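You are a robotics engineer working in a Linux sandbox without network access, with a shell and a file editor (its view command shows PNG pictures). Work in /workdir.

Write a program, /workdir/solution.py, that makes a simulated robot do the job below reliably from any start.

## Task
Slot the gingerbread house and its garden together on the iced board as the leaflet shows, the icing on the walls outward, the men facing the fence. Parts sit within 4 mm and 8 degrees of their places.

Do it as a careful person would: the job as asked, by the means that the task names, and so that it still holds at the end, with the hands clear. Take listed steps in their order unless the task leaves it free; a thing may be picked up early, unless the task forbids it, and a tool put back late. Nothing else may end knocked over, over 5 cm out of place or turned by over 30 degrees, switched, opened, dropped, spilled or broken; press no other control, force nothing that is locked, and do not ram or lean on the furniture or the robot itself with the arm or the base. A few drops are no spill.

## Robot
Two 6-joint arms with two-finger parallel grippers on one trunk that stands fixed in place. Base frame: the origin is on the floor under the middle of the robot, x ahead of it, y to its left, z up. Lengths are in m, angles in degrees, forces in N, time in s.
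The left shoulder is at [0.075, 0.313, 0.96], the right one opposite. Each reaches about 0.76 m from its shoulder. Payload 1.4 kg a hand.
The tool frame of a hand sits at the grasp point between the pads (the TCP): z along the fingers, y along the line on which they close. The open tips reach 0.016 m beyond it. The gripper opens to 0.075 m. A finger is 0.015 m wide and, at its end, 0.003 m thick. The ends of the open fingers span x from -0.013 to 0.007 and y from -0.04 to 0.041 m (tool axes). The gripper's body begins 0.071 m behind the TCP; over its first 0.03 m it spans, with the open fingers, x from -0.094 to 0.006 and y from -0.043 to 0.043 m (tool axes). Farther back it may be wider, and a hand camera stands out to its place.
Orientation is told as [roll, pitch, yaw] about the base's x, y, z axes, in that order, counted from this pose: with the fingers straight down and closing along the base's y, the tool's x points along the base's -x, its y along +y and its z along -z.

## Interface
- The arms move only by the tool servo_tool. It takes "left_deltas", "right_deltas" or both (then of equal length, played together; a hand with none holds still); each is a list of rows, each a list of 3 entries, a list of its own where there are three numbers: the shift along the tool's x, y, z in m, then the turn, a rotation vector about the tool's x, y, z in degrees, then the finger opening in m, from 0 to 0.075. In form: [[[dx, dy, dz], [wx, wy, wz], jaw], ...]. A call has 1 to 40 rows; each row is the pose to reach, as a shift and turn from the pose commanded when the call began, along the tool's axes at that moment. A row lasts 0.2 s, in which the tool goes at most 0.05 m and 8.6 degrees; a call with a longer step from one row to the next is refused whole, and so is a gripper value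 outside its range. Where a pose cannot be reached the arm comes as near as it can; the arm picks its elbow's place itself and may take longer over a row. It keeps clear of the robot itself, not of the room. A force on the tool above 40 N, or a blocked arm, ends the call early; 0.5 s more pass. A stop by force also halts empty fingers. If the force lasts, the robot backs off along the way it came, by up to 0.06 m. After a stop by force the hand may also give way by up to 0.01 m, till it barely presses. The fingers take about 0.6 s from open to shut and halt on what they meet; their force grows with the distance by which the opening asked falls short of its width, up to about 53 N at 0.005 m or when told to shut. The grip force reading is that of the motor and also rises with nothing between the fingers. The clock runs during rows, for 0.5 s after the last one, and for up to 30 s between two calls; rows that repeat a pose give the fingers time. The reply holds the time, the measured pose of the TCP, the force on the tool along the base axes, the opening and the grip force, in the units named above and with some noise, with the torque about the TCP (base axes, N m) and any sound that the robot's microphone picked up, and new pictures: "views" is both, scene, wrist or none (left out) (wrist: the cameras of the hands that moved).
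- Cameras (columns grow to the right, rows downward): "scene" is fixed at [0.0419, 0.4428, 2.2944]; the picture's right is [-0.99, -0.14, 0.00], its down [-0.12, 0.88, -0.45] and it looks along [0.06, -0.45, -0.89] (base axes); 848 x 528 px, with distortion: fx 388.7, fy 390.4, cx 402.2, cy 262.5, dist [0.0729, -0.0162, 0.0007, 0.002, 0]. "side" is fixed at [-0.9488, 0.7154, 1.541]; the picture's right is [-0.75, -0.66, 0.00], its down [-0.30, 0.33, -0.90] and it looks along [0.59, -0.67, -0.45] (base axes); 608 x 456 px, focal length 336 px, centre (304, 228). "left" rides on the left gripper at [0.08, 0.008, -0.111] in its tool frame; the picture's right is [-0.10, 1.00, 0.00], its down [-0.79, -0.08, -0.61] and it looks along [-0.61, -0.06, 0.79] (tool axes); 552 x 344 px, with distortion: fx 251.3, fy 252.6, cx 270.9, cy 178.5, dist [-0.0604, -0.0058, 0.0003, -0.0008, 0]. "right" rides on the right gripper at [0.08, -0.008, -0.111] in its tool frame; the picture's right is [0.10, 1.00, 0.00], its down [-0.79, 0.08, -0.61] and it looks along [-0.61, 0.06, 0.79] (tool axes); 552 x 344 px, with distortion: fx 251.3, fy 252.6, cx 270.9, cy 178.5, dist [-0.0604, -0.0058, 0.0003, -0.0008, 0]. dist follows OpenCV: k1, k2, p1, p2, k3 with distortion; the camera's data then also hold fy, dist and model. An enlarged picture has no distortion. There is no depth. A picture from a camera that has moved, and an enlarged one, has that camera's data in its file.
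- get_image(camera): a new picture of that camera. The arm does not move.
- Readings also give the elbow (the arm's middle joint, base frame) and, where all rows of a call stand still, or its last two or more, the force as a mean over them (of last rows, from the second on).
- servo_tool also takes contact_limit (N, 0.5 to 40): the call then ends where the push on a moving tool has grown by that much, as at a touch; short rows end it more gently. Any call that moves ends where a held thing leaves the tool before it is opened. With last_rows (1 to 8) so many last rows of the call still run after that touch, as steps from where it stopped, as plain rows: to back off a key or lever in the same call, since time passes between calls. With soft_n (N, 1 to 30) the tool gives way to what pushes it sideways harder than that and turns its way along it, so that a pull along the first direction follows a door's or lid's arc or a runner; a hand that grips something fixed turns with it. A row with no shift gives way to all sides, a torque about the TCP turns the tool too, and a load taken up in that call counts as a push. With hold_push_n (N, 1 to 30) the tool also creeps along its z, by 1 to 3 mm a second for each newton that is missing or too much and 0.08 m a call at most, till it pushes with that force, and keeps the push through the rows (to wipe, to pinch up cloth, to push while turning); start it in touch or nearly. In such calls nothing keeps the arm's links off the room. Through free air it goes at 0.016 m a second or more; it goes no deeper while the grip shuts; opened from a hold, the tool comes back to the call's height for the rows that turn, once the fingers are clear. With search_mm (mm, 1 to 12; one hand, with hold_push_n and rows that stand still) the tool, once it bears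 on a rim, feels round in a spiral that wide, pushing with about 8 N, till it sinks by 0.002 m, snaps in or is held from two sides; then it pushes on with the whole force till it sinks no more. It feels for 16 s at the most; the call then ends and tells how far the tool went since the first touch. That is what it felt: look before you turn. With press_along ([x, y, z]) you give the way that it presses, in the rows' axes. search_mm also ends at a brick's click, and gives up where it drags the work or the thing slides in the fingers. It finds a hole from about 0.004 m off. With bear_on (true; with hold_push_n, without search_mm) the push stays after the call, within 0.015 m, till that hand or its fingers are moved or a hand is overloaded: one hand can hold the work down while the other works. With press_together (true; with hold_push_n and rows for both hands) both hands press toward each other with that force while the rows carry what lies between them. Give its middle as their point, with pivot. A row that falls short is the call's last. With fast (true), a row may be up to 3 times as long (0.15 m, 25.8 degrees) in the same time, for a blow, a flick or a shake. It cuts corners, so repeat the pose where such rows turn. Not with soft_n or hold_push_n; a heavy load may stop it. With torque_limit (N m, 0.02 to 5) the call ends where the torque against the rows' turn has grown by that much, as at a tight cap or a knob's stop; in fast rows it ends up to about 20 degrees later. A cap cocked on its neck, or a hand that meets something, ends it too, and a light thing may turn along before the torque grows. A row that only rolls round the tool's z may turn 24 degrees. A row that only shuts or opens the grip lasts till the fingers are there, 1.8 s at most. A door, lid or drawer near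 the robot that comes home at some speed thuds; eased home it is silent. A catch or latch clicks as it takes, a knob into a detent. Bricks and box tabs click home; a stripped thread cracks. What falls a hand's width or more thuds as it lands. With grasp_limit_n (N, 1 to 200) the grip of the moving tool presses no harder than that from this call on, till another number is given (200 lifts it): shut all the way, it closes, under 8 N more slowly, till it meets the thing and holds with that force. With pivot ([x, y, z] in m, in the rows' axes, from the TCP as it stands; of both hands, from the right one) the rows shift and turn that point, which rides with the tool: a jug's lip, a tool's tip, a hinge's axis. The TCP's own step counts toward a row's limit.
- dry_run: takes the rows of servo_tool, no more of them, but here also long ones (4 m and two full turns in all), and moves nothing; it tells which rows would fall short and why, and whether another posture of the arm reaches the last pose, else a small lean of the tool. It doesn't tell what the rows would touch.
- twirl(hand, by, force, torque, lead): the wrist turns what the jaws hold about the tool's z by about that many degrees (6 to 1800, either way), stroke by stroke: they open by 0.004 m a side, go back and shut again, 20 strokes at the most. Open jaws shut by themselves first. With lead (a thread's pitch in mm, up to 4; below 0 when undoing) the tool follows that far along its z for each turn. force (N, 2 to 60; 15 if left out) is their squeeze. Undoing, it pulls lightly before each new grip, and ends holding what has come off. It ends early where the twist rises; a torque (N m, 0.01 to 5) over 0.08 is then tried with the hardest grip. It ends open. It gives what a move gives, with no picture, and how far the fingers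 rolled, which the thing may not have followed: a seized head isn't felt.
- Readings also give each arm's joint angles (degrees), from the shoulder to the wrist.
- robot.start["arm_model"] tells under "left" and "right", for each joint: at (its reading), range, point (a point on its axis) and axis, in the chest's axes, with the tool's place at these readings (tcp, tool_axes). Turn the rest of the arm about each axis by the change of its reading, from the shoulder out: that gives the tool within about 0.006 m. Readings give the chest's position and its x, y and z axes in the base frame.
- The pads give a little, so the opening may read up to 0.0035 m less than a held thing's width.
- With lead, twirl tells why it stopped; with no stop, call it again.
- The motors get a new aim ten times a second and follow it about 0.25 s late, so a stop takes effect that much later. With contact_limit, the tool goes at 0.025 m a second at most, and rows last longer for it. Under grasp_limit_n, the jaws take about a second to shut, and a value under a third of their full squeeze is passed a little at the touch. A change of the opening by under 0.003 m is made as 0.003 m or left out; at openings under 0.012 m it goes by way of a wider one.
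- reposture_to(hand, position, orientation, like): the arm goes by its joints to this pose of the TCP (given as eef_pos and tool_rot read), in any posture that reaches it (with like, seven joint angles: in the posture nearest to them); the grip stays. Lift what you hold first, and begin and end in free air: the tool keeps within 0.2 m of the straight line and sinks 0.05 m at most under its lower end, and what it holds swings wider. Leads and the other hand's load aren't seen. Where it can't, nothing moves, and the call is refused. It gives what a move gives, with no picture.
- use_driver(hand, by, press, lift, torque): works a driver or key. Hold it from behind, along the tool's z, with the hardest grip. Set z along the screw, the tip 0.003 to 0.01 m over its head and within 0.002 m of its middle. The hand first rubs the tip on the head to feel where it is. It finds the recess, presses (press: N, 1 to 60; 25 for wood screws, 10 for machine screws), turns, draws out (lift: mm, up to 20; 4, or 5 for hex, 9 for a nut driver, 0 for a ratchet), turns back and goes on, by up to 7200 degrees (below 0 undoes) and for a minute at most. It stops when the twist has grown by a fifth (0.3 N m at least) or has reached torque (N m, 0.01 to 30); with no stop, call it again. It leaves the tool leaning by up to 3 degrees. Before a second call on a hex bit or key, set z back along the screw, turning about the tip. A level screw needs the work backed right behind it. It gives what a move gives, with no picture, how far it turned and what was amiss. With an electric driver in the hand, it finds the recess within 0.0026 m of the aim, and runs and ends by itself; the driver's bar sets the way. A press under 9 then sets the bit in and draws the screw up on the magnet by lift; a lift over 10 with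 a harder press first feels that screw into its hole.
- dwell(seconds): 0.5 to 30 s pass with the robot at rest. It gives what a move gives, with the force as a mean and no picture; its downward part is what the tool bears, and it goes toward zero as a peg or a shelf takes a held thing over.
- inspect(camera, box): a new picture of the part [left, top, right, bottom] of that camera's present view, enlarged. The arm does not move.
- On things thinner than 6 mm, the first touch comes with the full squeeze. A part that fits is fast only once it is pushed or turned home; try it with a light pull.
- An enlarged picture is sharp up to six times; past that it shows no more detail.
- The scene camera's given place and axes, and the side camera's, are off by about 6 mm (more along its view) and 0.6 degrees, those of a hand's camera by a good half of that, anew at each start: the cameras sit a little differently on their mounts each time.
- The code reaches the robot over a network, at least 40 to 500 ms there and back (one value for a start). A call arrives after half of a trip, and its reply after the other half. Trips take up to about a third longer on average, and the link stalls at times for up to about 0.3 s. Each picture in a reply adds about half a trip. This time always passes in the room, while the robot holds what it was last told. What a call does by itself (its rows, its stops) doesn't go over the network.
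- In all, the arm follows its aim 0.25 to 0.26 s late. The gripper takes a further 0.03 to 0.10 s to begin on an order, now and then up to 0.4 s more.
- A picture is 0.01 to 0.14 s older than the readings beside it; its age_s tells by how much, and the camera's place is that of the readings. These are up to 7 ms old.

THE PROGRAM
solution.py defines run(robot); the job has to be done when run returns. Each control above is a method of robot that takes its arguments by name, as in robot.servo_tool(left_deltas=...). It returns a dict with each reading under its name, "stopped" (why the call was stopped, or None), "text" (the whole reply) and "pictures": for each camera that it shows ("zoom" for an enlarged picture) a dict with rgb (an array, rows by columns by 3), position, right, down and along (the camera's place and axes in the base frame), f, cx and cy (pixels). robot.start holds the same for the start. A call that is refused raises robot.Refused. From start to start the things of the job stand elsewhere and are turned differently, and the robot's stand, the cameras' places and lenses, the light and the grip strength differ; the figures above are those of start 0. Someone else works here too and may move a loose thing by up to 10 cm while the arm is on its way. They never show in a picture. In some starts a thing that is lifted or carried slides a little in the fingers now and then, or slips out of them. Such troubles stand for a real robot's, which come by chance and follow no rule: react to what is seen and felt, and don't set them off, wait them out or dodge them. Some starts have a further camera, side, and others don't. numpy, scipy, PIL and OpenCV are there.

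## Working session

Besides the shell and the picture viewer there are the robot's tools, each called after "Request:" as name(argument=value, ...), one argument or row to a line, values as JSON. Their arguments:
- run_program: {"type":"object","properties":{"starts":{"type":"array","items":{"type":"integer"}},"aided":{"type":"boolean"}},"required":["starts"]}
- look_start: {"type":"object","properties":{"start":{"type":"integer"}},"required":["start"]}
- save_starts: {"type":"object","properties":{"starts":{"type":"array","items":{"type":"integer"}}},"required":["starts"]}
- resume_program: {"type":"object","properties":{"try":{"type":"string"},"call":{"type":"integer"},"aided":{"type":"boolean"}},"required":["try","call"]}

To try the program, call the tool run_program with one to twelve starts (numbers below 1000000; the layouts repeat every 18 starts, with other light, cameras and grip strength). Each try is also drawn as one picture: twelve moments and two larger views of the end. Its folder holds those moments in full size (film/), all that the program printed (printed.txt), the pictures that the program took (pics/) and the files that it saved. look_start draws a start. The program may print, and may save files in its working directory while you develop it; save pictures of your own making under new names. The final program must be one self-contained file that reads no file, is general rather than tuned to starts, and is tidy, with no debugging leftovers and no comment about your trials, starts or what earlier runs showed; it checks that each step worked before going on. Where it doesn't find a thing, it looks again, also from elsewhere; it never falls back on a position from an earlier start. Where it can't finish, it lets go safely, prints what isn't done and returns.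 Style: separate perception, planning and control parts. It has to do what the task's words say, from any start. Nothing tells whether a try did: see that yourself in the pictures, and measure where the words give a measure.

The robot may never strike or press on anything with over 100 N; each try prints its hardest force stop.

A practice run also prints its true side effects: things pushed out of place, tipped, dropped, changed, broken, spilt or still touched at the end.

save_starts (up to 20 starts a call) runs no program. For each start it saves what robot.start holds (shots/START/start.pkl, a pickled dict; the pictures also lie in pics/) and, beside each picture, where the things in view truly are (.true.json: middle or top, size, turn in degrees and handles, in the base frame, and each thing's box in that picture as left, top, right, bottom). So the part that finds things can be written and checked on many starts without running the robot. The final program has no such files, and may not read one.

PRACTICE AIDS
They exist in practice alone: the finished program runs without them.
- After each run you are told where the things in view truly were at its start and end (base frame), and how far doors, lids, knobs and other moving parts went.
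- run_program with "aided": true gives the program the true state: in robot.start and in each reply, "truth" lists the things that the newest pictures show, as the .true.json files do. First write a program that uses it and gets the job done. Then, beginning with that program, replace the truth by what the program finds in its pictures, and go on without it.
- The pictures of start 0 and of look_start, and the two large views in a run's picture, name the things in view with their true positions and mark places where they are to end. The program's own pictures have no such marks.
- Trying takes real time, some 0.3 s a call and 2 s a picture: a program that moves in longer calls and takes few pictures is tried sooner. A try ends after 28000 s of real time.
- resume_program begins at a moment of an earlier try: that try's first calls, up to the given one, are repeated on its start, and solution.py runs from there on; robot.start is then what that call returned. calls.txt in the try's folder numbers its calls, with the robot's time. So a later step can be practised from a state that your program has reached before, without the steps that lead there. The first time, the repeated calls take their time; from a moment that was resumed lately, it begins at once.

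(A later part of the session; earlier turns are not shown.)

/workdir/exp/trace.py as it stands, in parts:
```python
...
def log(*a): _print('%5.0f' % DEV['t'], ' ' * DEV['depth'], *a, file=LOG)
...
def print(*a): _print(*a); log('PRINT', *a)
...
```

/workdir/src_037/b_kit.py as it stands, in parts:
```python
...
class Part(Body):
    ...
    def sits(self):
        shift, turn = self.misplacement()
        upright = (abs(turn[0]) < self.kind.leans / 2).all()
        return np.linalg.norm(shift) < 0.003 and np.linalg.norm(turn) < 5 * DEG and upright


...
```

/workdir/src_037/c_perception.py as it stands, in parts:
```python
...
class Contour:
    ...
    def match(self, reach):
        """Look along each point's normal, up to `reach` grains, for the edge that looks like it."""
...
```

```bash
cd /workdir && cat src/b_kit.py
```

```text
# ======================================================================================
# The kit: shapes of its parts, and their places in the racks and on the board (mm)
# ======================================================================================
# A biscuit's frame: origin in the middle of its foot, x along it, z up, icing toward -y.
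# The board's frame: origin in the middle of its top, x along it, the fence toward -y.
# A rack's frame: origin on its top under the gable, axes as those of the biscuits in it.

WHITE, WOOD, GINGER, RED, GREEN, CANDY, STRIPE, BLACK = range(8)
THICK = 7.0
SLOT = 8.0
SLOT_DEPTH = 12.0
ROOF_PITCH = 40 * DEG
APEX = 125.0


def mirrored(half):
    return [*half, *((-x, y) for x, y in half[::-1] if x != 0)]


def rectangle(x, y, width, depth):
    return [(x + a * width / 2, y + b * depth / 2) for a, b in ((-1, -1), (1, -1), (1, 1), (-1, 1))]


def arc(x, y, radius, first=0, last=345, count=24):
    return [(x + radius * np.cos(a), y + radius * np.sin(a)) for a in np.linspace(first, last, count) * DEG]


def biscuit(half, holes=(), colour=GINGER):
    return Shape(Prism(mirrored(half), holes, "y", -THICK / 2, THICK / 2, colour))


def on_slope(down, out):
    """The point of a gable's outline that lies so far down from its apex and so far out from its slope."""
    cos, sin = np.cos(ROOF_PITCH), np.sin(ROOF_PITCH)
    return down * cos + out * sin, APEX - down * sin + out * cos


def gable(holes):
    peg = [on_slope(*p) for p in ((30.5, 0), (30.5, 7), (28, 10), (21, 10), (18.5, 7), (18.5, 0))]
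    return biscuit([(55, 0), (56, 2), (56, 78), (44.2, 87.9), (44.2, 48), (35.8, 48), (35.8, 84), (34.5, 96),
                    *peg, (0, APEX)], holes)


def rack_shape(side, slots):
    holes = [arc(side * x, y, 6.7) if length is None else rectangle(side * x, y, length, SLOT)
             for x, y, length in slots]
    return Shape(Prism(rectangle(side * 45, -110, 240, 280), holes, "z", -17, 0, WOOD))


DOOR_GABLE = gable([mirrored([(12, 12), *arc(0, 47, 12, 0, 90, 4)[:-1], (0, 59)])])
WINDOW_GABLE = gable([])
WALL = biscuit([(30.6, 0), (31.8, 4), (31.8, 36), (40.2, 36), (40.2, 4), (41.4, 0), (52, 0), (52, 72)])
DOOR = biscuit([(11.5, 0), (12.5, 2), *arc(0, 44.5, 12.5, 0, 90, 5)[:-1], (0, 57)], colour=RED)
SHORT_TREE = biscuit([(13, 0), (14, 2), (14, 20), (28, 20), (17.8, 42.6), (22.8, 42.6), (12, 68), (5.4, 68),
                      (4.2, 64), (4.2, 44)], colour=GREEN)
TALL_TREE = biscuit([(4.2, 32), (4.2, 4), (5.4, 0), (14, 0), (14, 8), (28, 8), (17.8, 30.6), (22.8, 30.6),
                     (12.5, 54.6), (17, 54.6), (0, 86)], colour=GREEN)
MAN = biscuit([(15, 0), (16, 2), (16, 15), (15, 16), (9.2, 42), *arc(18.5, 48.2, 6.2, -90, 90, 5), (5.5, 54.4),
               *arc(0, 66, 11.8, -50, 90, 7)[:-1], (0, 77.8)], [[(-3, 15), (3, 15), (0, 27)]])
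FENCE = biscuit([(37, 0), (38, 2), (38, 36), (28.5, 46), (19, 36), (9.5, 46), (0, 36)])
POST = Shape(Prism(arc(0, 0, 6), [], "z", 0, 60, CANDY))
RIDGE_STICK = Shape(Prism(arc(0, 0, 6), [], "x", -50, 50, CANDY))
# A roof's frame: origin in the middle of its underside, x toward the eave, y along the ridge.
ROOF_HOLE, KNOB = -20.0, -5.0
ROOF = Shape(Prism(rectangle(0, 0, 86, 112), [rectangle(ROOF_HOLE, y, 14.3, 9.2) for y in (-36, 36)], "z", 0, THICK,
                   GINGER),
             Prism(arc(KNOB, 0, 10), [], "z", THICK, 20, RED), Prism(arc(KNOB, 0, 8), [], "z", 20, 23, RED))

BOARD_SLOTS = [(0, 76, 113.4, SLOT), (0, 4, 113.4, SLOT), (19, -17, SLOT, 26.2), (-108, 35, 29.2, SLOT),
               (108, 20, 33.2, SLOT), (-70, -45, 33.2, SLOT), (-88, -90, 77.4, SLOT), (88, -90, 77.4, SLOT)]
BOARD = Shape(Prism([p for x, y, a in ((128, 98, 0), (-128, 98, 90), (-128, -98, 180), (128, -98, 270))
                     for p in arc(x, y, 12, a, a + 90, 4)],
                    [rectangle(*slot) for slot in BOARD_SLOTS] + [arc(x, -90, 6.7) for x in (-28, 28)],
                    "z", -SLOT_DEPTH, 0, WHITE))
RACK_SLOTS = [(0, 0, 114), (0, -60, 106), (115, -60, 33.2), (-15, -115, 78), (135, -115, None), (115, 0, 29.5)]
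RACKS = {"left": rack_shape(1, RACK_SLOTS + [(70, -115, 26.5)]), "right": rack_shape(-1, RACK_SLOTS)}
# The room that the fingers leave to the rails of the ridge stick's cradle, on the right rack.
CRADLE = Shape(Prism(rectangle(-115, -195, 21, 56), [], "z", -17, 7, WOOD), spacing=10)


# Where the fingers can pinch a slab to slide it: x, y, the width between them, and how high their tips are.
BOARD_HANDLES = [(0, 40, 64, -9), (-40, 40, 64, -9), (40, 40, 64, -9), (-70, -67.5, 37, -9), (-70, -102, 16, -9),
                 (70, -102, 16, -9)]
RACK_HANDLES = [(5, -115, THICK, 8), (30, -30, 52, -9), (5, -87.5, 47, -9)]


class Slab(Body):
    """The board or a rack: it lies loose on the table, its top `height` above it."""

    def __init__(self, name, shape, height, handles):
        super().__init__(name, shape)
        self.height, self.handles = height * MM, np.array(handles) * MM
        self.found, self.lay_at = False, None

    def outside(self, points, poses=None):
        """How far points are outside its outline, seen from above: where it lies, or at each of some poses."""
        local = apply(np.linalg.inv(self.world if poses is None else poses), points)[..., :2]
        return np.maximum(self.shape.box[0, :2] - local, local - self.shape.box[1, :2]).max(-1)


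class Slant:
    """A way into an opening: one corner of the foot goes first, set back from its place, and is then slid up to
    one side of the opening after another. Each slide is given by its heading, the corner's distance from the
    part's middle that way, the setback, and the angle by which the part leans that way."""

    def __init__(self, *slides):
        heading, reach, setback, lean = np.array(slides, float).reshape(-1, 4).T[..., None]
        self.ways = np.c_[np.cos(heading * DEG), np.sin(heading * DEG), 0 * heading]
        self.corner, self.setbacks = (self.ways * reach * MM).sum(0), self.ways * setback * MM
        self.turn = (np.cross(UP, self.ways) * lean * DEG).sum(0)


def corners_first(foot):
    """The four slants of a small biscuit with a foot of this half width."""
    tip = np.arctan(1.75 / foot) / DEG + 1
    return [Slant((across, THICK / 2, 3.5, 8), (along, foot, 2.5, tip)) for across in (90, 270) for along in (0, 180)]


EDGES_FIRST = [Slant((across, THICK / 2, 3.5, 8)) for across in (90, 270)]


class Pinch:
    """A way to hold a part (mm, degrees).

    spots: where (x, z) the fingers may take it; width and squeeze: what is then between them, and with what force.
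    side: the roll and pitch from the part's z to the line along which the hand comes. headings, tilt: its turns
    about that line, and its greatest lean. spares: by how much more the fingers open, best first. They keep `room`
    from other things; below 0 they may graze what the part lies on. slip: how the part may shift in them.
    tips: if given, their very ends take the spot, and reach so far past it; they feel `dip` farther for the floor.
    """

    def __init__(self, shape, spots, width=THICK, squeeze=18, side=(0, 0), headings=(0, 180), tilt=55,
                 spares=(24, 16, 9), room=1, slip=((5, 0.7, 5), (1, 6, 1.5)), tips=None, dip=0):
        self.width, self.squeeze, self.room, self.dip = width * MM, squeeze, room * MM, dip * MM
        self.openings, self.slip, self.thin = np.add(width, spares) * MM, spread(*slip), width == THICK
        frame, grips, costs = pose(roll=side[0] * DEG, pitch=side[1] * DEG), [], []
        self.way = frame[:3, 2]
        for x, z in spots:
            for heading in headings:
                for lean in range(-tilt, tilt + 1, 5):
                    spot = placed(x, 0, z) @ frame
                    grip = pose(yaw=heading * DEG) @ pose(pitch=lean * DEG) @ FINGERS_DOWN
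                    if tips is not None:
                        grip, fingers = grip @ pose(z=-0.011), gripper_points(self.openings[-1])
                        grip[2, 3] -= apply(grip, fingers)[:, 2].min() + tips * MM
                        if shape.distance(apply(spot @ grip, fingers)).min() < 0:
                            continue
                    grips.append(spot @ grip)
                    costs.append(0.12 * abs(lean) + 0.08 * max(abs(x) - abs(spots[0][0]), 0))
        self.grips, self.costs = np.array(grips), np.array(costs)
        self.clear = self.way * ((shape.points @ self.way).max() - (self.grips[:, :3, 3] @ self.way).min() + 0.022)


def by_edges(shape, width, *spots, across=0, spares=(16, 9), tips=5.5):
    """The pinches by which a part is picked up when it lies flat, on its front or on its back. They span much of it,
    as a narrow pinch would squash it out of shape."""
    slip = (4, 1.5, 4), (6, 8, 4)
    return [Pinch(shape, spots, width, 14, (roll, across), (90, 270), 40, spares, -3, slip, tips, 1.5)
            for roll in (90, -90)]


def by_faces(shape):
    """The pinches of a biscuit by its faces from all round it, beginning at its foot."""
    inside = box_points(*shape.box * [1, 0, 1], 1.5 * MM)
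    inside, pinches = inside[shape.distance(inside) < -0.0033] / MM, []
    for pitch in (180, 135, -135, 90, -90, 45, -45):
        depth = inside @ pose(pitch=pitch * DEG)[:3, 2]
        rim = inside[depth > depth.max() - 1][:, ::2]
        shares = np.array([0.5, 0.15, 0.85] if np.ptp(rim, axis=0).max() > 16 else [0.5])
        pinches.append(Pinch(shape, rim[(shares * len(rim)).astype(int)], side=(0, pitch), tilt=45))
    return pinches


class Kind:
    """How one kind of part is held and put in (mm, degrees).

    pinch: how it is held to put it in; edges: how it is picked up if it lies flat. turns, rolls: turns about its z
    and its x that leave it as it was. It comes down along its z: it is clear of everything `rise` above its place,
    and meets its opening `entry` above it, at one of the `slants`. Where it sticks, it is tried at the `pecks` (x, y)
    beside that. pegged: it goes over pegs. presses: the forces to try if it is a tight fit. joint: the point at which
    it meets the parts under it. play: the spread of its pose when it is in its place. leans: how far it may lean once
    it has tipped in its slot. ridge: the axis along which it shifts when the gables under it have tipped.
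    stances: the roll and pitch at which it may lie about, first the one at which it lies flat.
    """

    def __init__(self, shape, pinch, edges=(), slants=(Slant(),), turns=(0,), rolls=(0,), rise=22, entry=SLOT_DEPTH,
                 pecks=(), pegged=False, presses=(), joint=(0, 0, 34), play=((0.5, 0.5, 0.4), (2, 0.4, 0.5)),
                 leans=(6, 12), ridge=None, stances=((90, 0), (0, 0), (22, 0), (45, 0), (68, 0), (108, 0), (0, 90))):
        self.shape, self.pinch, self.slants, self.pegged, self.ridge = shape, pinch, slants, pegged, ridge
        self.pinches = [pinch, *(by_faces(shape) if pinch.thin else ()), *edges]
        self.rise, self.entry, self.joint = rise * MM, entry * MM, np.array(joint) * MM
        self.pecks = np.array([(x, y, 0) for x, y in ((0, 0), *pecks)]) * MM
        self.play, self.leans, self.presses = spread(*play), np.array(leans) * DEG, presses
        self.turns = np.array([pose(yaw=turn * DEG, roll=roll * DEG) for turn in turns for roll in rolls])
        corners = box_points(shape.box[0], [*shape.box[1, :2], shape.box[0, 2]], 1)
        self.foot = np.array([(ROOF_HOLE, y, 0) for y in (-36, 36)]) * MM if pegged else corners
        self.one_sided = len(turns) == 1 and shape is not ROOF
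        self.stances = [self._lying(*stance) for stance in stances]
        level = ((0, 0), (90, 0), (-90, 0), (0, 90), (0, -90)) if edges else ((0, 0),)
        self.resting = [self._lying(*stance) for stance in level]

    def _lying(self, roll, pitch):
        """The part's pose when it lies at these angles with its middle over the origin of a level frame."""
        T = pose(pitch=pitch * DEG, roll=roll * DEG)
        return shifted(T, -np.r_[apply(T, self.shape.middle)[:2], apply(T, self.shape.points)[:, 2].min()])

    def leanings(self):
        """The poses, from its seat, in which it may be left when it has tipped, or the parts under it have."""
        if self.ridge is not None:
            return [pose(*self.ridge * shift * MM) for shift in (-4.5, 4.5, -9, 9, -13.5, 13.5)]
        return [pose(z=0.006, roll=side * lean) @ pose(z=-0.006) for lean in self.leans for side in (-1, 1)]

    def hangings(self):
        """The poses, from its seat, in which it may be left too high: all of it, or either end."""
        depth, size = min(self.entry, SLOT_DEPTH * MM), np.ptp(self.shape.box, axis=0)[:2]
        tip = np.eye(3)[1 - size.argmax()] * min(depth / size.max(), 8 * DEG)
        return [pose(z=depth), *(from_step(np.r_[UP * depth / 2, side * tip]) for side in (0, -1, 1))]


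class Part(Body):
    """A piece of the kit. `home` is its place in its hand's rack and `goal` its place on the board, where it may
    rest on other parts and lie over still others. `seat` is the place in which it now sits, if any. It is `checked`
    if it has been seen to sit well on the board since it was last touched."""

    def __init__(self, name, kind, hand, home, goal, rests_on=(), lies_over=()):
        super().__init__(name, kind.shape)
        self.kind, self.hand, self.goal = kind, hand, goal
        self.rests_on, self.covers = rests_on, [*rests_on, *lies_over]
        self.lies = self.shape in (ROOF, RIDGE_STICK)
        self.home = placed(SIDES[hand] * home[0], *home[1:])
        self.found, self.checked, self.lost_at = False, False, None
        self.seat = None if self.lies else self.home

    @property
    def fitted(self):
        return self.seat is not None and self.parent.shape is BOARD

    @property
    def middle(self):
        return apply(self.world, self.shape.middle)

    def follows(self):
        """The shift by which the parts that it rests on have taken its goal along."""
        point = apply(self.goal, self.kind.joint)
        moves = [apply(each.local @ inverse(each.seat), point) - point for each in self.rests_on if each.fitted]
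        return np.mean(moves or [0 * point], axis=0) * [1, 1, 0]

    def misplacement(self):
        """How far its middle is from that of its seat, and the turn between them, in the seat's axes."""
        off, middle = inverse(self.seat) @ self.local, self.shape.middle
        return apply(off, middle) - middle, to_step(off)[3:]

    def is_down(self):
        shift, turn = self.misplacement()
        loose = np.eye(3)[1] if self.kind.ridge is None else self.kind.ridge
        aside = np.linalg.norm((shift * (1 - 0.7 * loose))[:2])
        return abs(shift[2]) < 0.003 and aside < 0.005 and abs(turn[1]) < 6 * DEG

    def sits(self):
        shift, turn = self.misplacement()
        upright = (abs(turn[0]) < self.kind.leans / 2).all()
        return np.linalg.norm(shift) < 0.003 and np.linalg.norm(turn) < 5 * DEG and upright


def kit_kinds():
    """Each kind of part, by its shape."""
    either_way, any_way, (x_axis, y_axis, _) = (0, 180), range(0, 360, 15), np.eye(3)
    kinds = [
        *(Kind(shape, Pinch(shape, [(0, 113)]), by_edges(shape, 71.6, (0, 60), (0, 72), spares=(3.4,)),
               EDGES_FIRST, leans=(3.5, 7.5, 11.5)) for shape in (DOOR_GABLE, WINDOW_GABLE)),
        Kind(WALL, Pinch(WALL, [(0, 66), (-12, 66), (12, 66)]), by_edges(WALL, 63.6, (0, 18), (0, 10), spares=(4.5,)),
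             [Slant((90, 0, 1, 0))], rise=94, entry=44, pecks=((1.8, 0), (-1.8, 0)),
             play=((0.8, 0.6, 0.6), (1.2, 0.6, 0.6))),
        Kind(DOOR, Pinch(DOOR, [(0, 52), (-5, 52), (5, 52), (-9, 50), (9, 50)]),
             by_edges(DOOR, 25, (0, 36), (0, 12)) + by_edges(DOOR, 57, (0, 28.5), across=90),
             corners_first(11.5), either_way),
        Kind(ROOF, Pinch(ROOF, [(KNOB, 23)], 20, 13, headings=any_way, tilt=40, slip=((4, 0.7, 4), (2, 4, 3))),
             rise=24, entry=10, pegged=True, joint=(ROOF_HOLE, 0, 8), play=((1.2, 2.5, 0.8), (0.7, 1.2, 0.8)),
             leans=(), ridge=y_axis, stances=((0, 0), (22, 0), (-22, 0), (0, 22), (0, -22))),
        Kind(RIDGE_STICK,
             Pinch(RIDGE_STICK, [(x, 0) for x in (0, -18, 18, -37, 37, -44, 44)], 12, tilt=40, room=-2.5, tips=5),
             turns=either_way, rolls=(0, -10, 10, -20, 20), rise=20, entry=4, joint=(0, 0, 0),
             play=((3, 1, 1), (0, 1, 1)), leans=(), ridge=x_axis, stances=((0, 0), (0, 16))),
        Kind(SHORT_TREE, Pinch(SHORT_TREE, [(0, 48), (-17, 42), (17, 42)]),
             by_edges(SHORT_TREE, 56, (0, 21)) + by_edges(SHORT_TREE, 28, (0, 8)) + by_edges(SHORT_TREE, 45.6, (0, 43)),
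             corners_first(13), either_way),
        Kind(TALL_TREE, Pinch(TALL_TREE, [(0, 76)]),
             by_edges(TALL_TREE, 56, (0, 9)) + by_edges(TALL_TREE, 45.6, (0, 31)) + by_edges(TALL_TREE, 34, (0, 55)),
             turns=either_way, rise=66, entry=56, pecks=((1.6, 1.6), (-1.6, -1.6), (1.6, -1.6), (-1.6, 1.6)),
             play=((0.8, 0.8, 0.5), (1.5, 1.5, 2))),
        Kind(MAN, Pinch(MAN, [(0, 68)]),
             by_edges(MAN, 49.4, (0, 48.2)) + by_edges(MAN, 32, (0, 9)) + by_edges(MAN, 23.6, (0, 66)),
             corners_first(15)),
        Kind(FENCE, Pinch(FENCE, [(0, 35)]),
             by_edges(FENCE, 46, (-9.5, 23), (9.5, 23), (-28.5, 23), (28.5, 23), across=90), EDGES_FIRST, either_way),
        Kind(POST, Pinch(POST, [(0, 52)], 12, 24, headings=any_way, tilt=30),
             by_edges(POST, 12, (0, 14), (0, 30), (0, 46), tips=6),
             [Slant((heading, 6, 3, 14)) for heading in range(0, 360, 45)], any_way, pecks=((0, 1.5), (0, -1.5)),
             play=((0.5, 0.5, 1), (2.5, 2.5, 0)), leans=(), presses=(5, 8, 11, 14))]
    return {kind.shape: kind for kind in kinds}


def kit_parts():
    """All parts, in the order in which the leaflet puts them together."""
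    kinds, foot = kit_kinds(), -SLOT_DEPTH
    slope = placed(0, 0, APEX + foot) @ pose(pitch=ROOF_PITCH) @ placed(24.5 - ROOF_HOLE, 0)
    gables = [Part("door gable", kinds[DOOR_GABLE], "left", (0, 0, foot), placed(0, 4, foot)),
              Part("window gable", kinds[WINDOW_GABLE], "right", (0, 0, foot), placed(0, 76, foot, 180))]
    walls = [Part("left wall", kinds[WALL], "left", (0, -60, foot), placed(-40, 40, 0, -90), gables),
             Part("right wall", kinds[WALL], "right", (0, -60, foot), placed(40, 40, 0, 90), gables)]
    roofs = [Part("left roof", kinds[ROOF], "left", (0, -190, 0, 0), placed(0, 40, 0, 180) @ slope, gables, walls)]
    roofs += [Part("right roof", kinds[ROOF], "right", (0, -190, 0, 0), placed(0, 40) @ slope, roofs[:1])]
    trunk = Part("short tree", kinds[SHORT_TREE], "left", (115, 0, foot), placed(-108, 35, foot))
    return [
        *gables,
        *walls,
        Part("door", kinds[DOOR], "left", (70, -115, foot), placed(19, -17, foot, 90)),
        *roofs,
        Part("ridge stick", kinds[RIDGE_STICK], "right", (115, -195, 6, 90), placed(0, 40, APEX + foot + 7, 90), roofs),
        trunk,
        Part("tall tree", kinds[TALL_TREE], "right", (115, 0, foot), placed(-108, 35, 0, 90), [trunk]),
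        Part("left man", kinds[MAN], "left", (115, -60, foot), placed(-70, -45, foot)),
        Part("right man", kinds[MAN], "right", (115, -60, foot), placed(108, 20, foot)),
        Part("left fence", kinds[FENCE], "left", (-15, -115, foot), placed(-88, -90, foot)),
        Part("right fence", kinds[FENCE], "right", (-15, -115, foot), placed(88, -90, foot)),
        Part("left post", kinds[POST], "left", (135, -115, foot), placed(-28, -90, foot)),
        Part("right post", kinds[POST], "right", (135, -115, foot), placed(28, -90, foot))]
```

```bash
cd /workdir
cat > exp/exam.py <<'E'
"best examine score before each 'advance X checked', and all straightenings"
import sys,re,glob,collections,numpy as np
S=collections.defaultdict(list)
for r in sys.argv[1:]:
  for f in sorted(glob.glob(f'runs/{r}_start*/log.txt')):
    cur=[];roof=False;name=f.split('/')[1]
    for l in open(f):
        m=re.match(r' *(\d+)  > advance (.*)',l)
        if m: cur=[];part=m[2].strip()
        m=re.match(r' *(\d+) +examine (left|right) (.*) (\d\.\d\d) (\[.*\]) (\w+)',l)
        if m and m[3]==part: cur.append((float(m[4]),m[5]))
        if re.match(r' *\d+  advance right roof checked',l): roof=True
        m=re.match(r' *(\d+)  advance (.*) checked',l)
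        if m and cur: S[re.sub('left |right ','',m[2])].append((max(cur)[0],name,m[1]))
        m=re.match(r' *(\d+) +> straighten (.*)',l)
        if m: print(name,m[1],m[2].strip(),'ROOFED' if roof else '',' '.join('%.2f%s'%c for c in cur[-3:]))
for k,v in S.items():
    v.sort(); print(k,len(v),'median',v[len(v)//2][0],[(a,b[:3]+b[9:],c) for a,b,c in v[:4]])
E
python exp/exam.py 033 034 036 037 | cut -c1-200
```

```text
033_start108 486 door gable  0.68[0.2 9.0 -1.0 -9.6 -0.1 -0.1] 0.76[0.4 9.2 -0.4 -7.1 0.0 -0.4]
033_start108 1378 right fence ROOFED 0.89[0.3 -1.2 0.5 4.4 -0.1 -0.1] 0.88[0.4 -1.9 0.3 1.8 -0.2 -0.2]
033_start108 1408 right fence ROOFED 0.16[0.0 0.0 0.0 0.0 0.0 0.0] 0.94[-0.1 4.0 0.2 -9.8 0.1 0.2]
033_start108 1452 right fence ROOFED 0.92[0.3 -1.3 0.8 4.5 -0.0 -0.0] 0.90[0.4 -0.5 -0.7 0.9 0.4 0.1]
033_start108 1486 right fence ROOFED 0.51[0.0 4.0 -0.5 -13.5 -0.2 -0.1] 0.30[0.0 4.0 -0.5 -13.5 -0.2 -0.1] 0.73[0.7 4.2 0.0 -13.9 0.4 -0.5]
033_start108 1522 right fence ROOFED 0.91[0.2 -1.4 0.4 4.7 0.3 0.2] 0.90[0.1 -0.9 -0.0 4.2 0.2 0.0]
033_start108 1549 right fence ROOFED 0.92[-0.3 3.5 0.3 -11.8 0.2 0.2] 0.84[-0.2 3.8 0.3 -12.9 -0.0 0.1]
033_start108 1595 right fence ROOFED 0.92[0.3 -1.4 0.6 4.5 0.1 0.1] 0.88[-0.3 -0.8 0.1 4.0 0.0 -0.3]
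033_start108 1622 right fence ROOFED 0.85[-0.0 3.8 0.2 -12.0 0.1 0.2] 0.89[0.5 3.5 0.4 -11.4 0.0 0.1]
033_start108 1668 right fence ROOFED 0.90[-0.1 -0.9 0.3 3.8 0.2 0.4] 0.81[-1.0 -0.9 -0.8 1.1 -0.6 0.2]
033_start108 1885 left man ROOFED 0.74[0.2 2.8 1.7 -4.7 -0.5 0.2] 0.81[-0.4 4.5 -0.4 -6.7 -0.0 -0.5]
033_start108 1913 left man ROOFED 0.71[0.3 -5.8 0.6 11.0 0.1 0.2] 0.82[-0.4 -5.3 2.3 7.3 -1.4 -0.0]
033_start114 888 left roof ROOFED 0.93[1.8 -2.3 1.3 0.3 -0.2 -0.0] 0.91[1.0 -2.4 1.0 0.1 0.0 -0.1]
033_start114 1286 right man ROOFED 0.52[0.2 -7.3 -0.6 12.3 -0.1 0.1] 0.61[0.3 -6.9 -0.4 12.0 0.0 -0.1]
033_start114 1317 right man ROOFED 0.73[-0.1 7.0 -1.7 -12.4 0.1 -0.2] 0.81[0.6 3.5 1.2 -3.7 0.8 -0.7]
033_start114 1346 right man ROOFED 0.51[0.6 -7.1 -0.5 11.9 0.5 -0.5] 0.63[0.5 -7.6 0.3 12.6 0.3 -0.4]
033_start114 1375 right man ROOFED 0.56[-0.1 6.7 -0.4 -12.0 -0.2 -0.6] 0.60[-1.2 3.0 2.1 -3.9 -1.6 -0.1]
033_start114 1406 right man ROOFED 0.61[-0.0 6.9 -0.4 -12.0 -0.1 -0.1] 0.60[-1.0 2.3 2.5 -2.9 -1.5 -0.2]
033_start116 506 door gable  0.81[0.4 3.5 0.0 -2.1 -0.2 0.4] 0.80[0.1 3.7 0.3 -2.5 -0.1 -0.3]
033_start116 533 door gable  0.84[0.2 1.5 1.3 -2.0 0.0 -0.4] 0.81[0.2 1.6 1.3 -1.3 -0.1 -0.2]
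033_start117 178 door gable  0.83[-0.0 6.1 1.0 -6.3 0.2 -0.1] 0.83[-0.2 6.7 0.5 -5.9 0.1 0.1]
033_start117 802 short tree ROOFED 0.85[0.1 3.7 0.0 -6.2 0.0 -0.9] 0.81[-0.4 3.6 0.0 -4.0 0.3 0.3]
033_start117 810 short tree ROOFED 0.82[-0.2 3.9 0.2 -6.2 0.1 -0.3] 0.89[0.0 3.6 0.3 -3.7 0.2 -0.0]
033_start117 823 short tree ROOFED 0.86[0.1 3.0 0.8 -3.5 -0.1 -0.3] 0.80[0.7 2.1 -0.4 -6.1 -0.1 -0.5]
033_start117 836 short tree ROOFED 0.83[0.2 3.9 -0.0 -4.6 0.3 0.3] 0.84[-0.0 3.6 0.9 -3.7 -0.2 -0.2]
033_start117 847 short tree ROOFED 0.87[-0.0 3.2 0.8 -3.7 -0.1 -0.2] 0.85[0.2 2.3 -0.6 -6.2 -0.2 -0.2]
033_start117 861 short tree ROOFED 0.88[0.1 3.2 0.7 -3.8 0.0 -0.0] 0.86[0.4 3.5 -0.2 -3.8 -0.3 -0.2]
033_start117 869 short tree ROOFED 0.86[0.0 3.4 0.5 -3.9 0.2 0.2] 0.86[0.5 3.6 -0.6 -3.7 0.1 0.2]
033_start117 877 short tree ROOFED 0.80[-0.2 3.9 0.3 -6.3 0.1 -0.2] 0.89[0.1 3.9 -0.3 -3.9 -0.1 0.0]
033_start117 889 short tree ROOFED 0.88[0.2 3.0 0.5 -4.0 -0.0 -0.2] 0.69[0.3 1.5 0.2 -2.1 0.1 0.2]
033_start117 1298 short tree ROOFED 0.79[-0.3 3.7 0.3 -6.1 0.0 -0.7] 0.89[0.0 3.6 0.2 -3.7 -0.2 -0.2]
033_start117 1309 short tree ROOFED 0.83[-0.3 3.2 0.8 -3.8 -0.4 -0.5] 0.83[0.6 1.9 -0.6 -6.0 -0.2 -0.3]
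033_start117 1325 short tree ROOFED 0.82[-0.8 2.4 1.3 -3.5 0.2 0.4] 0.91[0.1 1.7 -0.9 -5.7 -0.1 0.5]
033_start117 1337 short tree ROOFED 0.84[-0.3 3.3 0.2 -6.6 0.2 0.4] 0.88[-0.1 3.5 -0.3 -3.6 -0.0 -0.1]
033_start117 1348 short tree ROOFED 0.88[-0.1 3.3 0.6 -3.9 -0.2 -0.4] 0.83[0.2 2.1 0.3 -5.8 -0.1 0.1]
033_start118 453 window gable  0.87[-0.3 -2.1 0.8 2.1 0.0 0.0] 0.90[-0.2 -2.4 0.7 2.3 -0.1 0.1]
033_start118 938 short tree ROOFED 0.75[0.9 3.1 0.0 -6.1 0.7 0.1] 0.57[0.4 0.6 -0.6 -1.1 0.6 -0.5]
033_start121 510 door gable  0.77[-0.6 11.7 -0.8 -11.5 -0.1 -0.2] 0.72[-1.3 12.0 -1.1 -11.0 0.2 0.2]
033_start121 545 window gable  0.86[-0.5 -10.4 -0.8 10.6 0.1 0.3] 0.79[-0.6 -10.9 -0.6 9.5 -0.1 -0.3]
033_start121 1573 door ROOFED 0.76[-0.9 3.3 -1.2 -10.2 -1.3 -0.3] 0.51[0.1 0.3 0.7 0.2 -0.3 0.2]
033_start121 1583 door ROOFED 0.79[-0.8 1.7 -1.8 -5.2 -0.9 0.3] 0.65[-0.4 0.3 0.5 -0.4 -0.4 -0.1]
033_start123 512 window gable  0.87[0.0 -2.1 -1.4 2.0 0.1 -1.0] 0.83[-0.1 -3.3 0.4 3.6 -0.0 -0.7]
033_start14 272 door gable  0.47[1.2 1.8 -0.2 -1.4 1.3 2.1] 0.57[0.9 2.0 -0.2 -1.9 0.8 0.1] 0.49[0.1 1.9 -1.6 -1.2 1.2 0.2]
033_start14 297 door gable  0.60[1.6 10.4 -1.7 -10.7 1.3 -0.4] 0.50[-1.6 5.1 -1.3 -4.8 -1.3 -1.6]
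033_start14 344 door gable  0.66[1.1 -8.4 -0.7 8.0 -0.1 -1.4] 0.44[-0.8 -4.4 0.6 3.6 -0.0 -2.0]
033_start14 385 door gable  0.48[1.3 0.5 0.5 -0.3 0.5 2.2] 0.50[0.9 8.5 -2.3 -8.2 0.4 -0.9] 0.59[-1.1 3.5 -1.4 -2.2 -0.5 -1.5]
033_start14 426 door gable  0.49[1.2 1.4 -0.0 -0.5 0.9 2.5] 0.62[-0.5 5.8 -2.1 -5.7 -0.6 -1.1]
033_start14 609 door gable  0.51[0.6 12.6 -2.0 -12.7 0.3 -0.7] 0.58[-1.0 15.0 -2.2 -14.4 -1.0 -1.5] 0.56[0.2 11.7 -1.2 -10.8 0.8 -2.0]
033_start14 640 door gable  0.57[-1.0 5.3 -2.6 -5.1 -0.7 -0.7] 0.46[-0.8 1.0 -0.3 -0.7 -0.9 -0.3] 0.54[-1.5 2.0 -3.1 -1.7 -1.2 -1.4]
033_start14 673 door gable  0.64[-0.3 2.9 -1.9 -2.1 0.2 -0.0] 0.46[-0.4 0.1 -0.3 -0.1 -0.2 -1.6]
033_start14 774 door gable  0.54[-0.0 14.4 -3.1 -14.5 -0.0 0.8] 0.57[-0.6 14.1 -1.9 -11.9 -0.4 2.4] 0.52[-1.4 12.8 -0.8 -12.9 -0.8 -2.5]
033_start14 798 door gable  0.50[0.9 7.4 0.2 -6.4 0.6 -1.3] 0.54[0.4 13.2 -2.6 -12.7 -0.2 -0.3] 0.54[-0.0 12.8 -2.6 -12.9 -0.8 -0.2]
033_start14 839 window gable  0.89[0.7 -8.0 -0.2 7.9 0.0 -0.1] 0.89[1.0 -7.6 0.2 8.0 0.1 -0.0]
033_start2 398 window gable  0.70[-0.5 11.7 0.1 -11.8 -0.4 -0.6] 0.62[0.1 11.6 -1.0 -11.7 -0.3 -0.2]
033_start2 592 window gable  0.88[0.1 4.4 0.0 -3.4 0.2 -0.5] 0.82[-0.1 5.4 -0.2 -4.4 -0.0 -1.0]
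033_start2 706 door gable  0.77[-0.1 -3.7 0.5 4.2 0.1 0.1] 0.77[0.0 -4.1 0.7 4.0 0.3 -0.1]
033_start2 747 window gable  0.80[-0.4 2.9 -0.0 -3.1 0.0 -0.3] 0.80[-0.5 3.3 0.4 -3.2 -0.1 -0.8]
033_start2 990 door gable  0.59[-0.0 3.6 0.2 -2.7 0.2 0.8] 0.81[-0.5 2.8 0.6 -2.0 0.1 -0.2]
033_start2 1040 window gable  0.86[-0.2 -3.0 0.3 3.4 0.1 0.4] 0.51[-0.6 -2.8 0.3 2.9 -0.3 -0.1]
033_start4 940 left roof  0.94[1.6 -9.7 0.4 0.0 0.2 0.1] 0.96[1.3 -9.4 0.7 -0.3 -0.1 -0.1]
033_start4 1273 short tree ROOFED 0.75[0.3 6.4 -0.4 -12.4 0.0 -1.3] 0.71[-0.8 5.3 0.6 -8.7 -0.8 -0.8]
034_start200 606 window gable  0.82[0.4 -3.2 0.4 3.5 0.0 0.4] 0.81[0.3 -1.1 -0.5 1.3 -0.2 1.3]
034_start200 732 door  0.78[0.5 1.3 -0.5 -3.4 1.8 -0.0] 0.79[0.5 -3.6 -2.1 11.0 0.3 -0.3] 0.78[0.6 -0.4 0.2 0.6 0.3 -0.1]
034_start201 292 window gable  0.89[-0.1 6.8 0.1 -7.3 -0.3 0.3] 0.91[-0.3 7.7 0.4 -7.4 -0.1 0.2]
034_start204 1076 right man ROOFED 0.73[-0.7 3.4 1.2 -6.0 0.1 -0.1] 0.83[0.1 2.4 1.9 -3.1 0.7 -0.4]
034_start204 1412 right man ROOFED 0.83[0.3 3.3 -0.6 -5.3 -0.1 0.3] 0.77[-0.6 0.9 0.8 -1.1 -0.0 0.3]
034_start205 296 door gable  0.71[-0.1 5.5 -0.1 -6.1 0.1 -0.6] 0.77[-0.7 7.2 0.1 -5.7 0.0 -0.4]
034_start205 1075 right man ROOFED 0.72[-0.2 -0.2 1.1 0.1 -0.1 0.3] 0.77[-0.1 3.6 -1.1 -6.1 -0.0 0.1] 0.77[0.0 0.1 0.9 0.4 -0.2 0.2]
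034_start205 1117 right man ROOFED 0.70[-0.1 6.7 0.4 -11.0 0.1 -0.8] 0.69[0.1 7.5 -0.2 -12.5 0.1 -0.3]
034_start206 1252 right fence ROOFED 0.83[0.4 4.7 -0.8 -14.0 -0.2 -0.1] 0.89[0.7 4.5 -0.0 -13.1 0.2 0.1]
034_start206 1297 right fence ROOFED 0.90[0.3 -1.4 0.1 4.7 -0.2 -0.2] 0.82[0.6 -1.3 0.1 4.8 0.4 0.7]
034_start206 1492 right roof ROOFED 0.91[1.4 2.4 -2.3 -0.2 -0.6 0.1] 0.80[-0.1 2.9 0.3 -1.6 -1.3 -0.5]
034_start209 1399 door ROOFED 0.87[-0.4 0.9 -1.2 -4.2 -0.7 -0.2] 0.56[-0.1 -1.3 0.4 3.8 0.3 0.2]
034_start209 1538 left roof ROOFED 0.89[0.8 -4.3 -0.1 -0.3 0.4 -0.6] 0.93[1.4 -3.7 0.5 0.1 0.0 -0.5]
034_start209 1583 ridge stick ROOFED 0.89[-3.6 0.8 1.4 0.0 0.0 -0.2] 0.93[-2.8 0.1 1.7 0.0 0.3 -0.1]
034_start211 1076 right man ROOFED 0.72[0.3 6.4 0.4 -10.4 -0.1 0.2] 0.63[0.2 6.9 -0.1 -11.8 0.4 0.7]
034_start211 1106 right man ROOFED 0.79[0.3 -2.8 1.4 5.0 -0.3 -0.1] 0.65[0.5 0.1 0.7 1.3 0.3 -0.8]
034_start211 1135 right man ROOFED 0.73[0.2 6.1 0.3 -10.6 -0.1 -0.1] 0.67[0.4 7.5 -0.3 -12.3 -0.2 -0.6]
034_start214 316 door gable  0.77[-0.5 10.4 -0.1 -11.1 -0.1 -0.4] 0.87[0.4 10.2 0.1 -9.1 0.0 0.1]
034_start215 485 window gable  0.76[0.3 -4.7 0.1 4.4 0.4 0.2] 0.84[1.2 -4.4 -0.8 4.5 0.1 0.3]
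034_start215 1246 right fence ROOFED 0.94[0.4 -0.0 0.3 3.0 0.1 0.2] 0.87[0.5 -0.7 0.4 0.8 -0.0 -0.2]
036_start316 426 door gable  0.72[-0.1 4.7 0.2 -3.6 0.1 0.4] 0.82[-0.1 3.9 0.1 -2.8 -0.1 -0.3]
036_start316 464 window gable  0.87[0.5 -2.5 0.9 1.8 0.1 -0.6] 0.87[0.9 -2.7 0.5 2.4 -0.2 0.3]
036_start316 1155 right man ROOFED 0.80[0.4 3.7 0.3 -6.2 0.5 0.1] 0.78[0.2 2.1 2.0 -2.5 0.5 0.4]
036_start316 1490 right man ROOFED 0.82[0.1 -3.5 1.4 5.4 0.2 0.9] 0.70[0.3 -1.7 0.6 2.6 0.2 0.5]
036_start316 1519 right man ROOFED 0.65[-0.1 3.4 1.3 -5.8 0.3 -0.2] 0.66[-0.1 6.3 -0.4 -11.3 0.4 0.5]
036_start326 492 window gable  0.73[0.8 -3.4 -0.1 3.3 -0.2 0.4] 0.64[0.5 -3.5 0.5 3.0 0.1 0.3]
036_start340 309 door gable  0.65[0.0 -8.0 -0.8 8.7 -0.1 -0.6] 0.81[0.4 -10.3 -0.6 8.5 -0.3 -0.1]
036_start340 597 door  0.56[-0.2 -0.8 0.3 0.8 -0.3 0.7] 0.74[-0.3 -0.7 0.4 3.7 -0.4 -0.2] 0.71[-0.5 0.9 -0.5 -1.8 -0.2 0.2]
036_start340 624 door  0.55[-0.4 -0.6 0.1 3.5 -0.3 -0.0] 0.78[-0.6 1.2 -1.1 -4.3 -0.4 0.1]
037_start316 538 door gable  0.84[0.4 3.9 -0.8 -3.0 0.1 0.3] 0.81[0.2 3.8 0.3 -3.4 0.0 0.6]
037_start316 1003 right roof ROOFED 0.94[0.8 -3.4 0.5 0.6 0.2 -0.5] 0.96[0.9 -3.7 0.7 0.5 0.2 -0.6]
037_start316 1056 ridge stick ROOFED 0.92[-3.7 0.1 1.1 -0.0 -0.0 -0.7] 0.87[-2.7 0.1 0.3 -0.0 0.4 -0.3]
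037_start316 1095 left roof ROOFED 0.91[1.0 -3.2 1.4 0.2 -0.1 -0.6] 0.95[0.4 -3.6 1.4 0.1 -0.2 -0.6]
037_start316 1338 left man ROOFED 0.85[-0.2 2.2 -0.6 -4.2 0.2 0.2] 0.84[0.4 0.5 1.2 0.4 0.5 0.3]
037_start318 314 window gable  0.75[-0.4 -11.6 -0.6 11.6 -0.0 0.6] 0.89[-0.2 -11.7 -0.5 10.8 -0.1 0.0]
037_start318 347 window gable  0.80[-0.2 -11.7 -0.8 11.4 0.0 -0.2] 0.87[-0.4 -11.5 -0.9 11.8 -0.1 0.1]
037_start318 380 window gable  0.85[-0.3 -11.8 -1.1 11.8 -0.1 -0.0] 0.91[-0.1 -11.5 -0.5 9.8 -0.5 0.8]
037_start318 414 window gable  0.86[-0.5 -11.8 -1.5 11.6 -0.2 0.0] 0.85[-0.3 -12.2 -1.4 10.9 -0.2 0.6]
037_start318 450 window gable  0.82[-0.1 -11.6 -1.2 11.5 0.1 -0.5] 0.92[-0.2 -11.4 -1.3 10.1 -0.0 -0.2]
037_start318 484 window gable  0.85[-0.4 -11.5 -0.7 11.4 -0.0 0.4] 0.77[0.4 -11.6 -1.0 11.7 0.2 -0.5]
037_start318 526 window gable  0.87[-0.8 -12.4 -2.0 12.1 -0.1 -0.7] 0.89[-0.1 -11.9 -1.5 10.5 -0.2 0.8]
037_start318 562 window gable  0.87[-0.4 -11.6 -0.7 11.4 0.0 0.3] 0.88[-0.3 -12.0 -0.7 9.7 -0.7 0.2]
037_start318 761 window gable  0.72[-0.2 4.6 -0.6 -3.9 -0.1 -1.1] 0.73[-0.8 5.3 -0.2 -4.4 -0.1 -0.7]
037_start318 866 window gable  0.86[0.4 4.3 -0.4 -3.8 0.0 1.3] 0.71[0.3 7.4 -0.2 -8.0 -0.0 1.1]
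037_start318 1035 door gable  0.68[-0.3 -3.6 0.2 4.2 0.1 0.2] 0.69[-0.3 -4.1 0.8 4.1 -0.2 0.2]
037_start318 1072 window gable  0.81[0.4 3.7 -0.2 -3.3 -0.1 0.2] 0.83[0.4 5.1 0.3 -4.0 -0.0 -0.7]
037_start318 1795 left man ROOFED 0.61[-0.1 -7.0 -0.3 12.9 -0.5 -0.4] 0.77[0.0 -7.2 0.6 12.1 -0.5 0.2]
037_start318 2265 ridge stick ROOFED 0.94[3.8 -0.6 0.9 0.0 -0.4 -0.2] 0.93[2.3 -0.8 2.9 -0.0 -0.3 -0.2]
037_start340 464 window gable  0.86[1.3 -4.0 -0.5 4.0 0.3 0.6] 0.87[0.9 -3.4 0.6 3.2 -0.1 -0.1]
037_start340 500 door gable  0.79[-0.2 4.0 -0.2 -3.2 0.2 -0.7] 0.72[0.3 4.6 0.1 -3.7 0.1 0.0]
037_start340 1114 right man ROOFED 0.84[0.1 -3.1 0.7 5.8 0.3 -0.2] 0.74[-0.4 -1.8 0.1 2.8 -0.6 -0.3]
037_start405 197 door gable  0.82[-0.1 10.4 -0.2 -10.9 0.2 0.6] 0.77[-0.4 12.2 -1.0 -9.7 0.2 0.4]
037_start407 603 window gable  0.78[0.1 -3.4 0.3 3.5 -0.1 1.0] 0.79[-0.3 -4.4 -0.5 3.5 -0.0 0.1]
037_start407 1267 left fence ROOFED 0.79[0.2 -1.7 1.1 5.3 1.1 -0.0] 0.86[-0.6 -0.6 0.3 3.5 -0.0 0.1]
037_start407 1294 left fence ROOFED 0.73[0.9 -1.6 0.4 4.2 1.8 0.9] 0.91[-0.9 -0.9 0.9 3.9 0.0 0.2]
037_start407 1591 door ROOFED 0.90[-0.4 0.6 -0.7 -3.8 -0.5 0.0] 0.60[-0.9 -0.2 -0.1 -0.5 -0.4 0.3]
037_start410 192 door gable  0.55[-1.0 9.0 -0.8 -9.8 -0.6 0.4] 0.78[-1.2 8.1 -0.1 -9.0 -0.1 -0.1] 0.80[0.0 9.0 -0.2 -7.1 0.0 0.1]
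037_start430 543 door gable  0.78[-0.7 -2.9 0.5 3.1 -0.0 -0.4] 0.80[-1.2 -3.3 0.2 3.4 0.1 -0.1]
037_start430 586 window gable  0.82[0.1 2.8 0.0 -2.1 0.0 0.4] 0.73[0.4 3.2 0.4 -3.3 0.1 0.1]
037_start430 734 door  0.71[0.5 0.7 0.6 -1.6 -0.1 0.1] 0.87[1.0 -2.3 -1.9 9.2 1.2 -0.4] 0.85[1.0 -0.0 -0.0 0.6 0.6 -0.2]
door gable 99 median 0.79 [(0.55, '03314', '830'), (0.62, '03314', '710'), (0.62, '0332', '1069'), (0.67, '03314', '470')]
window gable 69 median 0.84 [(0.66, '037407', '433'), (0.69, '033114', '518'), (0.69, '034204', '453'), (0.7, '033121', '570')]
wall 102 median 0.95 [(0.72, '0332', '1095'), (0.73, '037316', '524'), (0.77, '033108', '554'), (0.8, '034209', '531')]
door 53 median 0.88 [(0.75, '033120', '1388'), (0.76, '037416', '660'), (0.77, '037405', '500'), (0.78, '0332', '878')]
roof 164 median 0.95 [(0.42, '037407', '1672'), (0.5, '037407', '1780'), (0.7, '033109', '537'), (0.72, '037340', '723')]
ridge stick 40 median 0.91 [(0.79, '033123', '911'), (0.81, '034202', '732'), (0.82, '036340', '819'), (0.84, '034212', '622')]
short tree 58 median 0.82 [(0.74, '033120', '839'), (0.75, '033120', '1409'), (0.75, '034201', '746'), (0.75, '034203', '1125')]
tall tree 52 median 0.78 [(0.61, '033109', '802'), (0.62, '037410', '1241'), (0.63, '033109', '1236'), (0.67, '034209', '959')]
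man 127 median 0.75 [(0.6, '033108', '2002'), (0.61, '033108', '1163'), (0.62, '034206', '1664'), (0.63, '033114', '1214')]
fence 80 median 0.93 [(0.75, '037416', '1376'), (0.76, '036318', '1233'), (0.77, '034204', '1161'), (0.79, '033109', '1002')]
post 75 median 0.93 [(0.64, '036326', '1425'), (0.8, '037416', '1657'), (0.81, '037318', '2219'), (0.87, '037318', '2104')]
```

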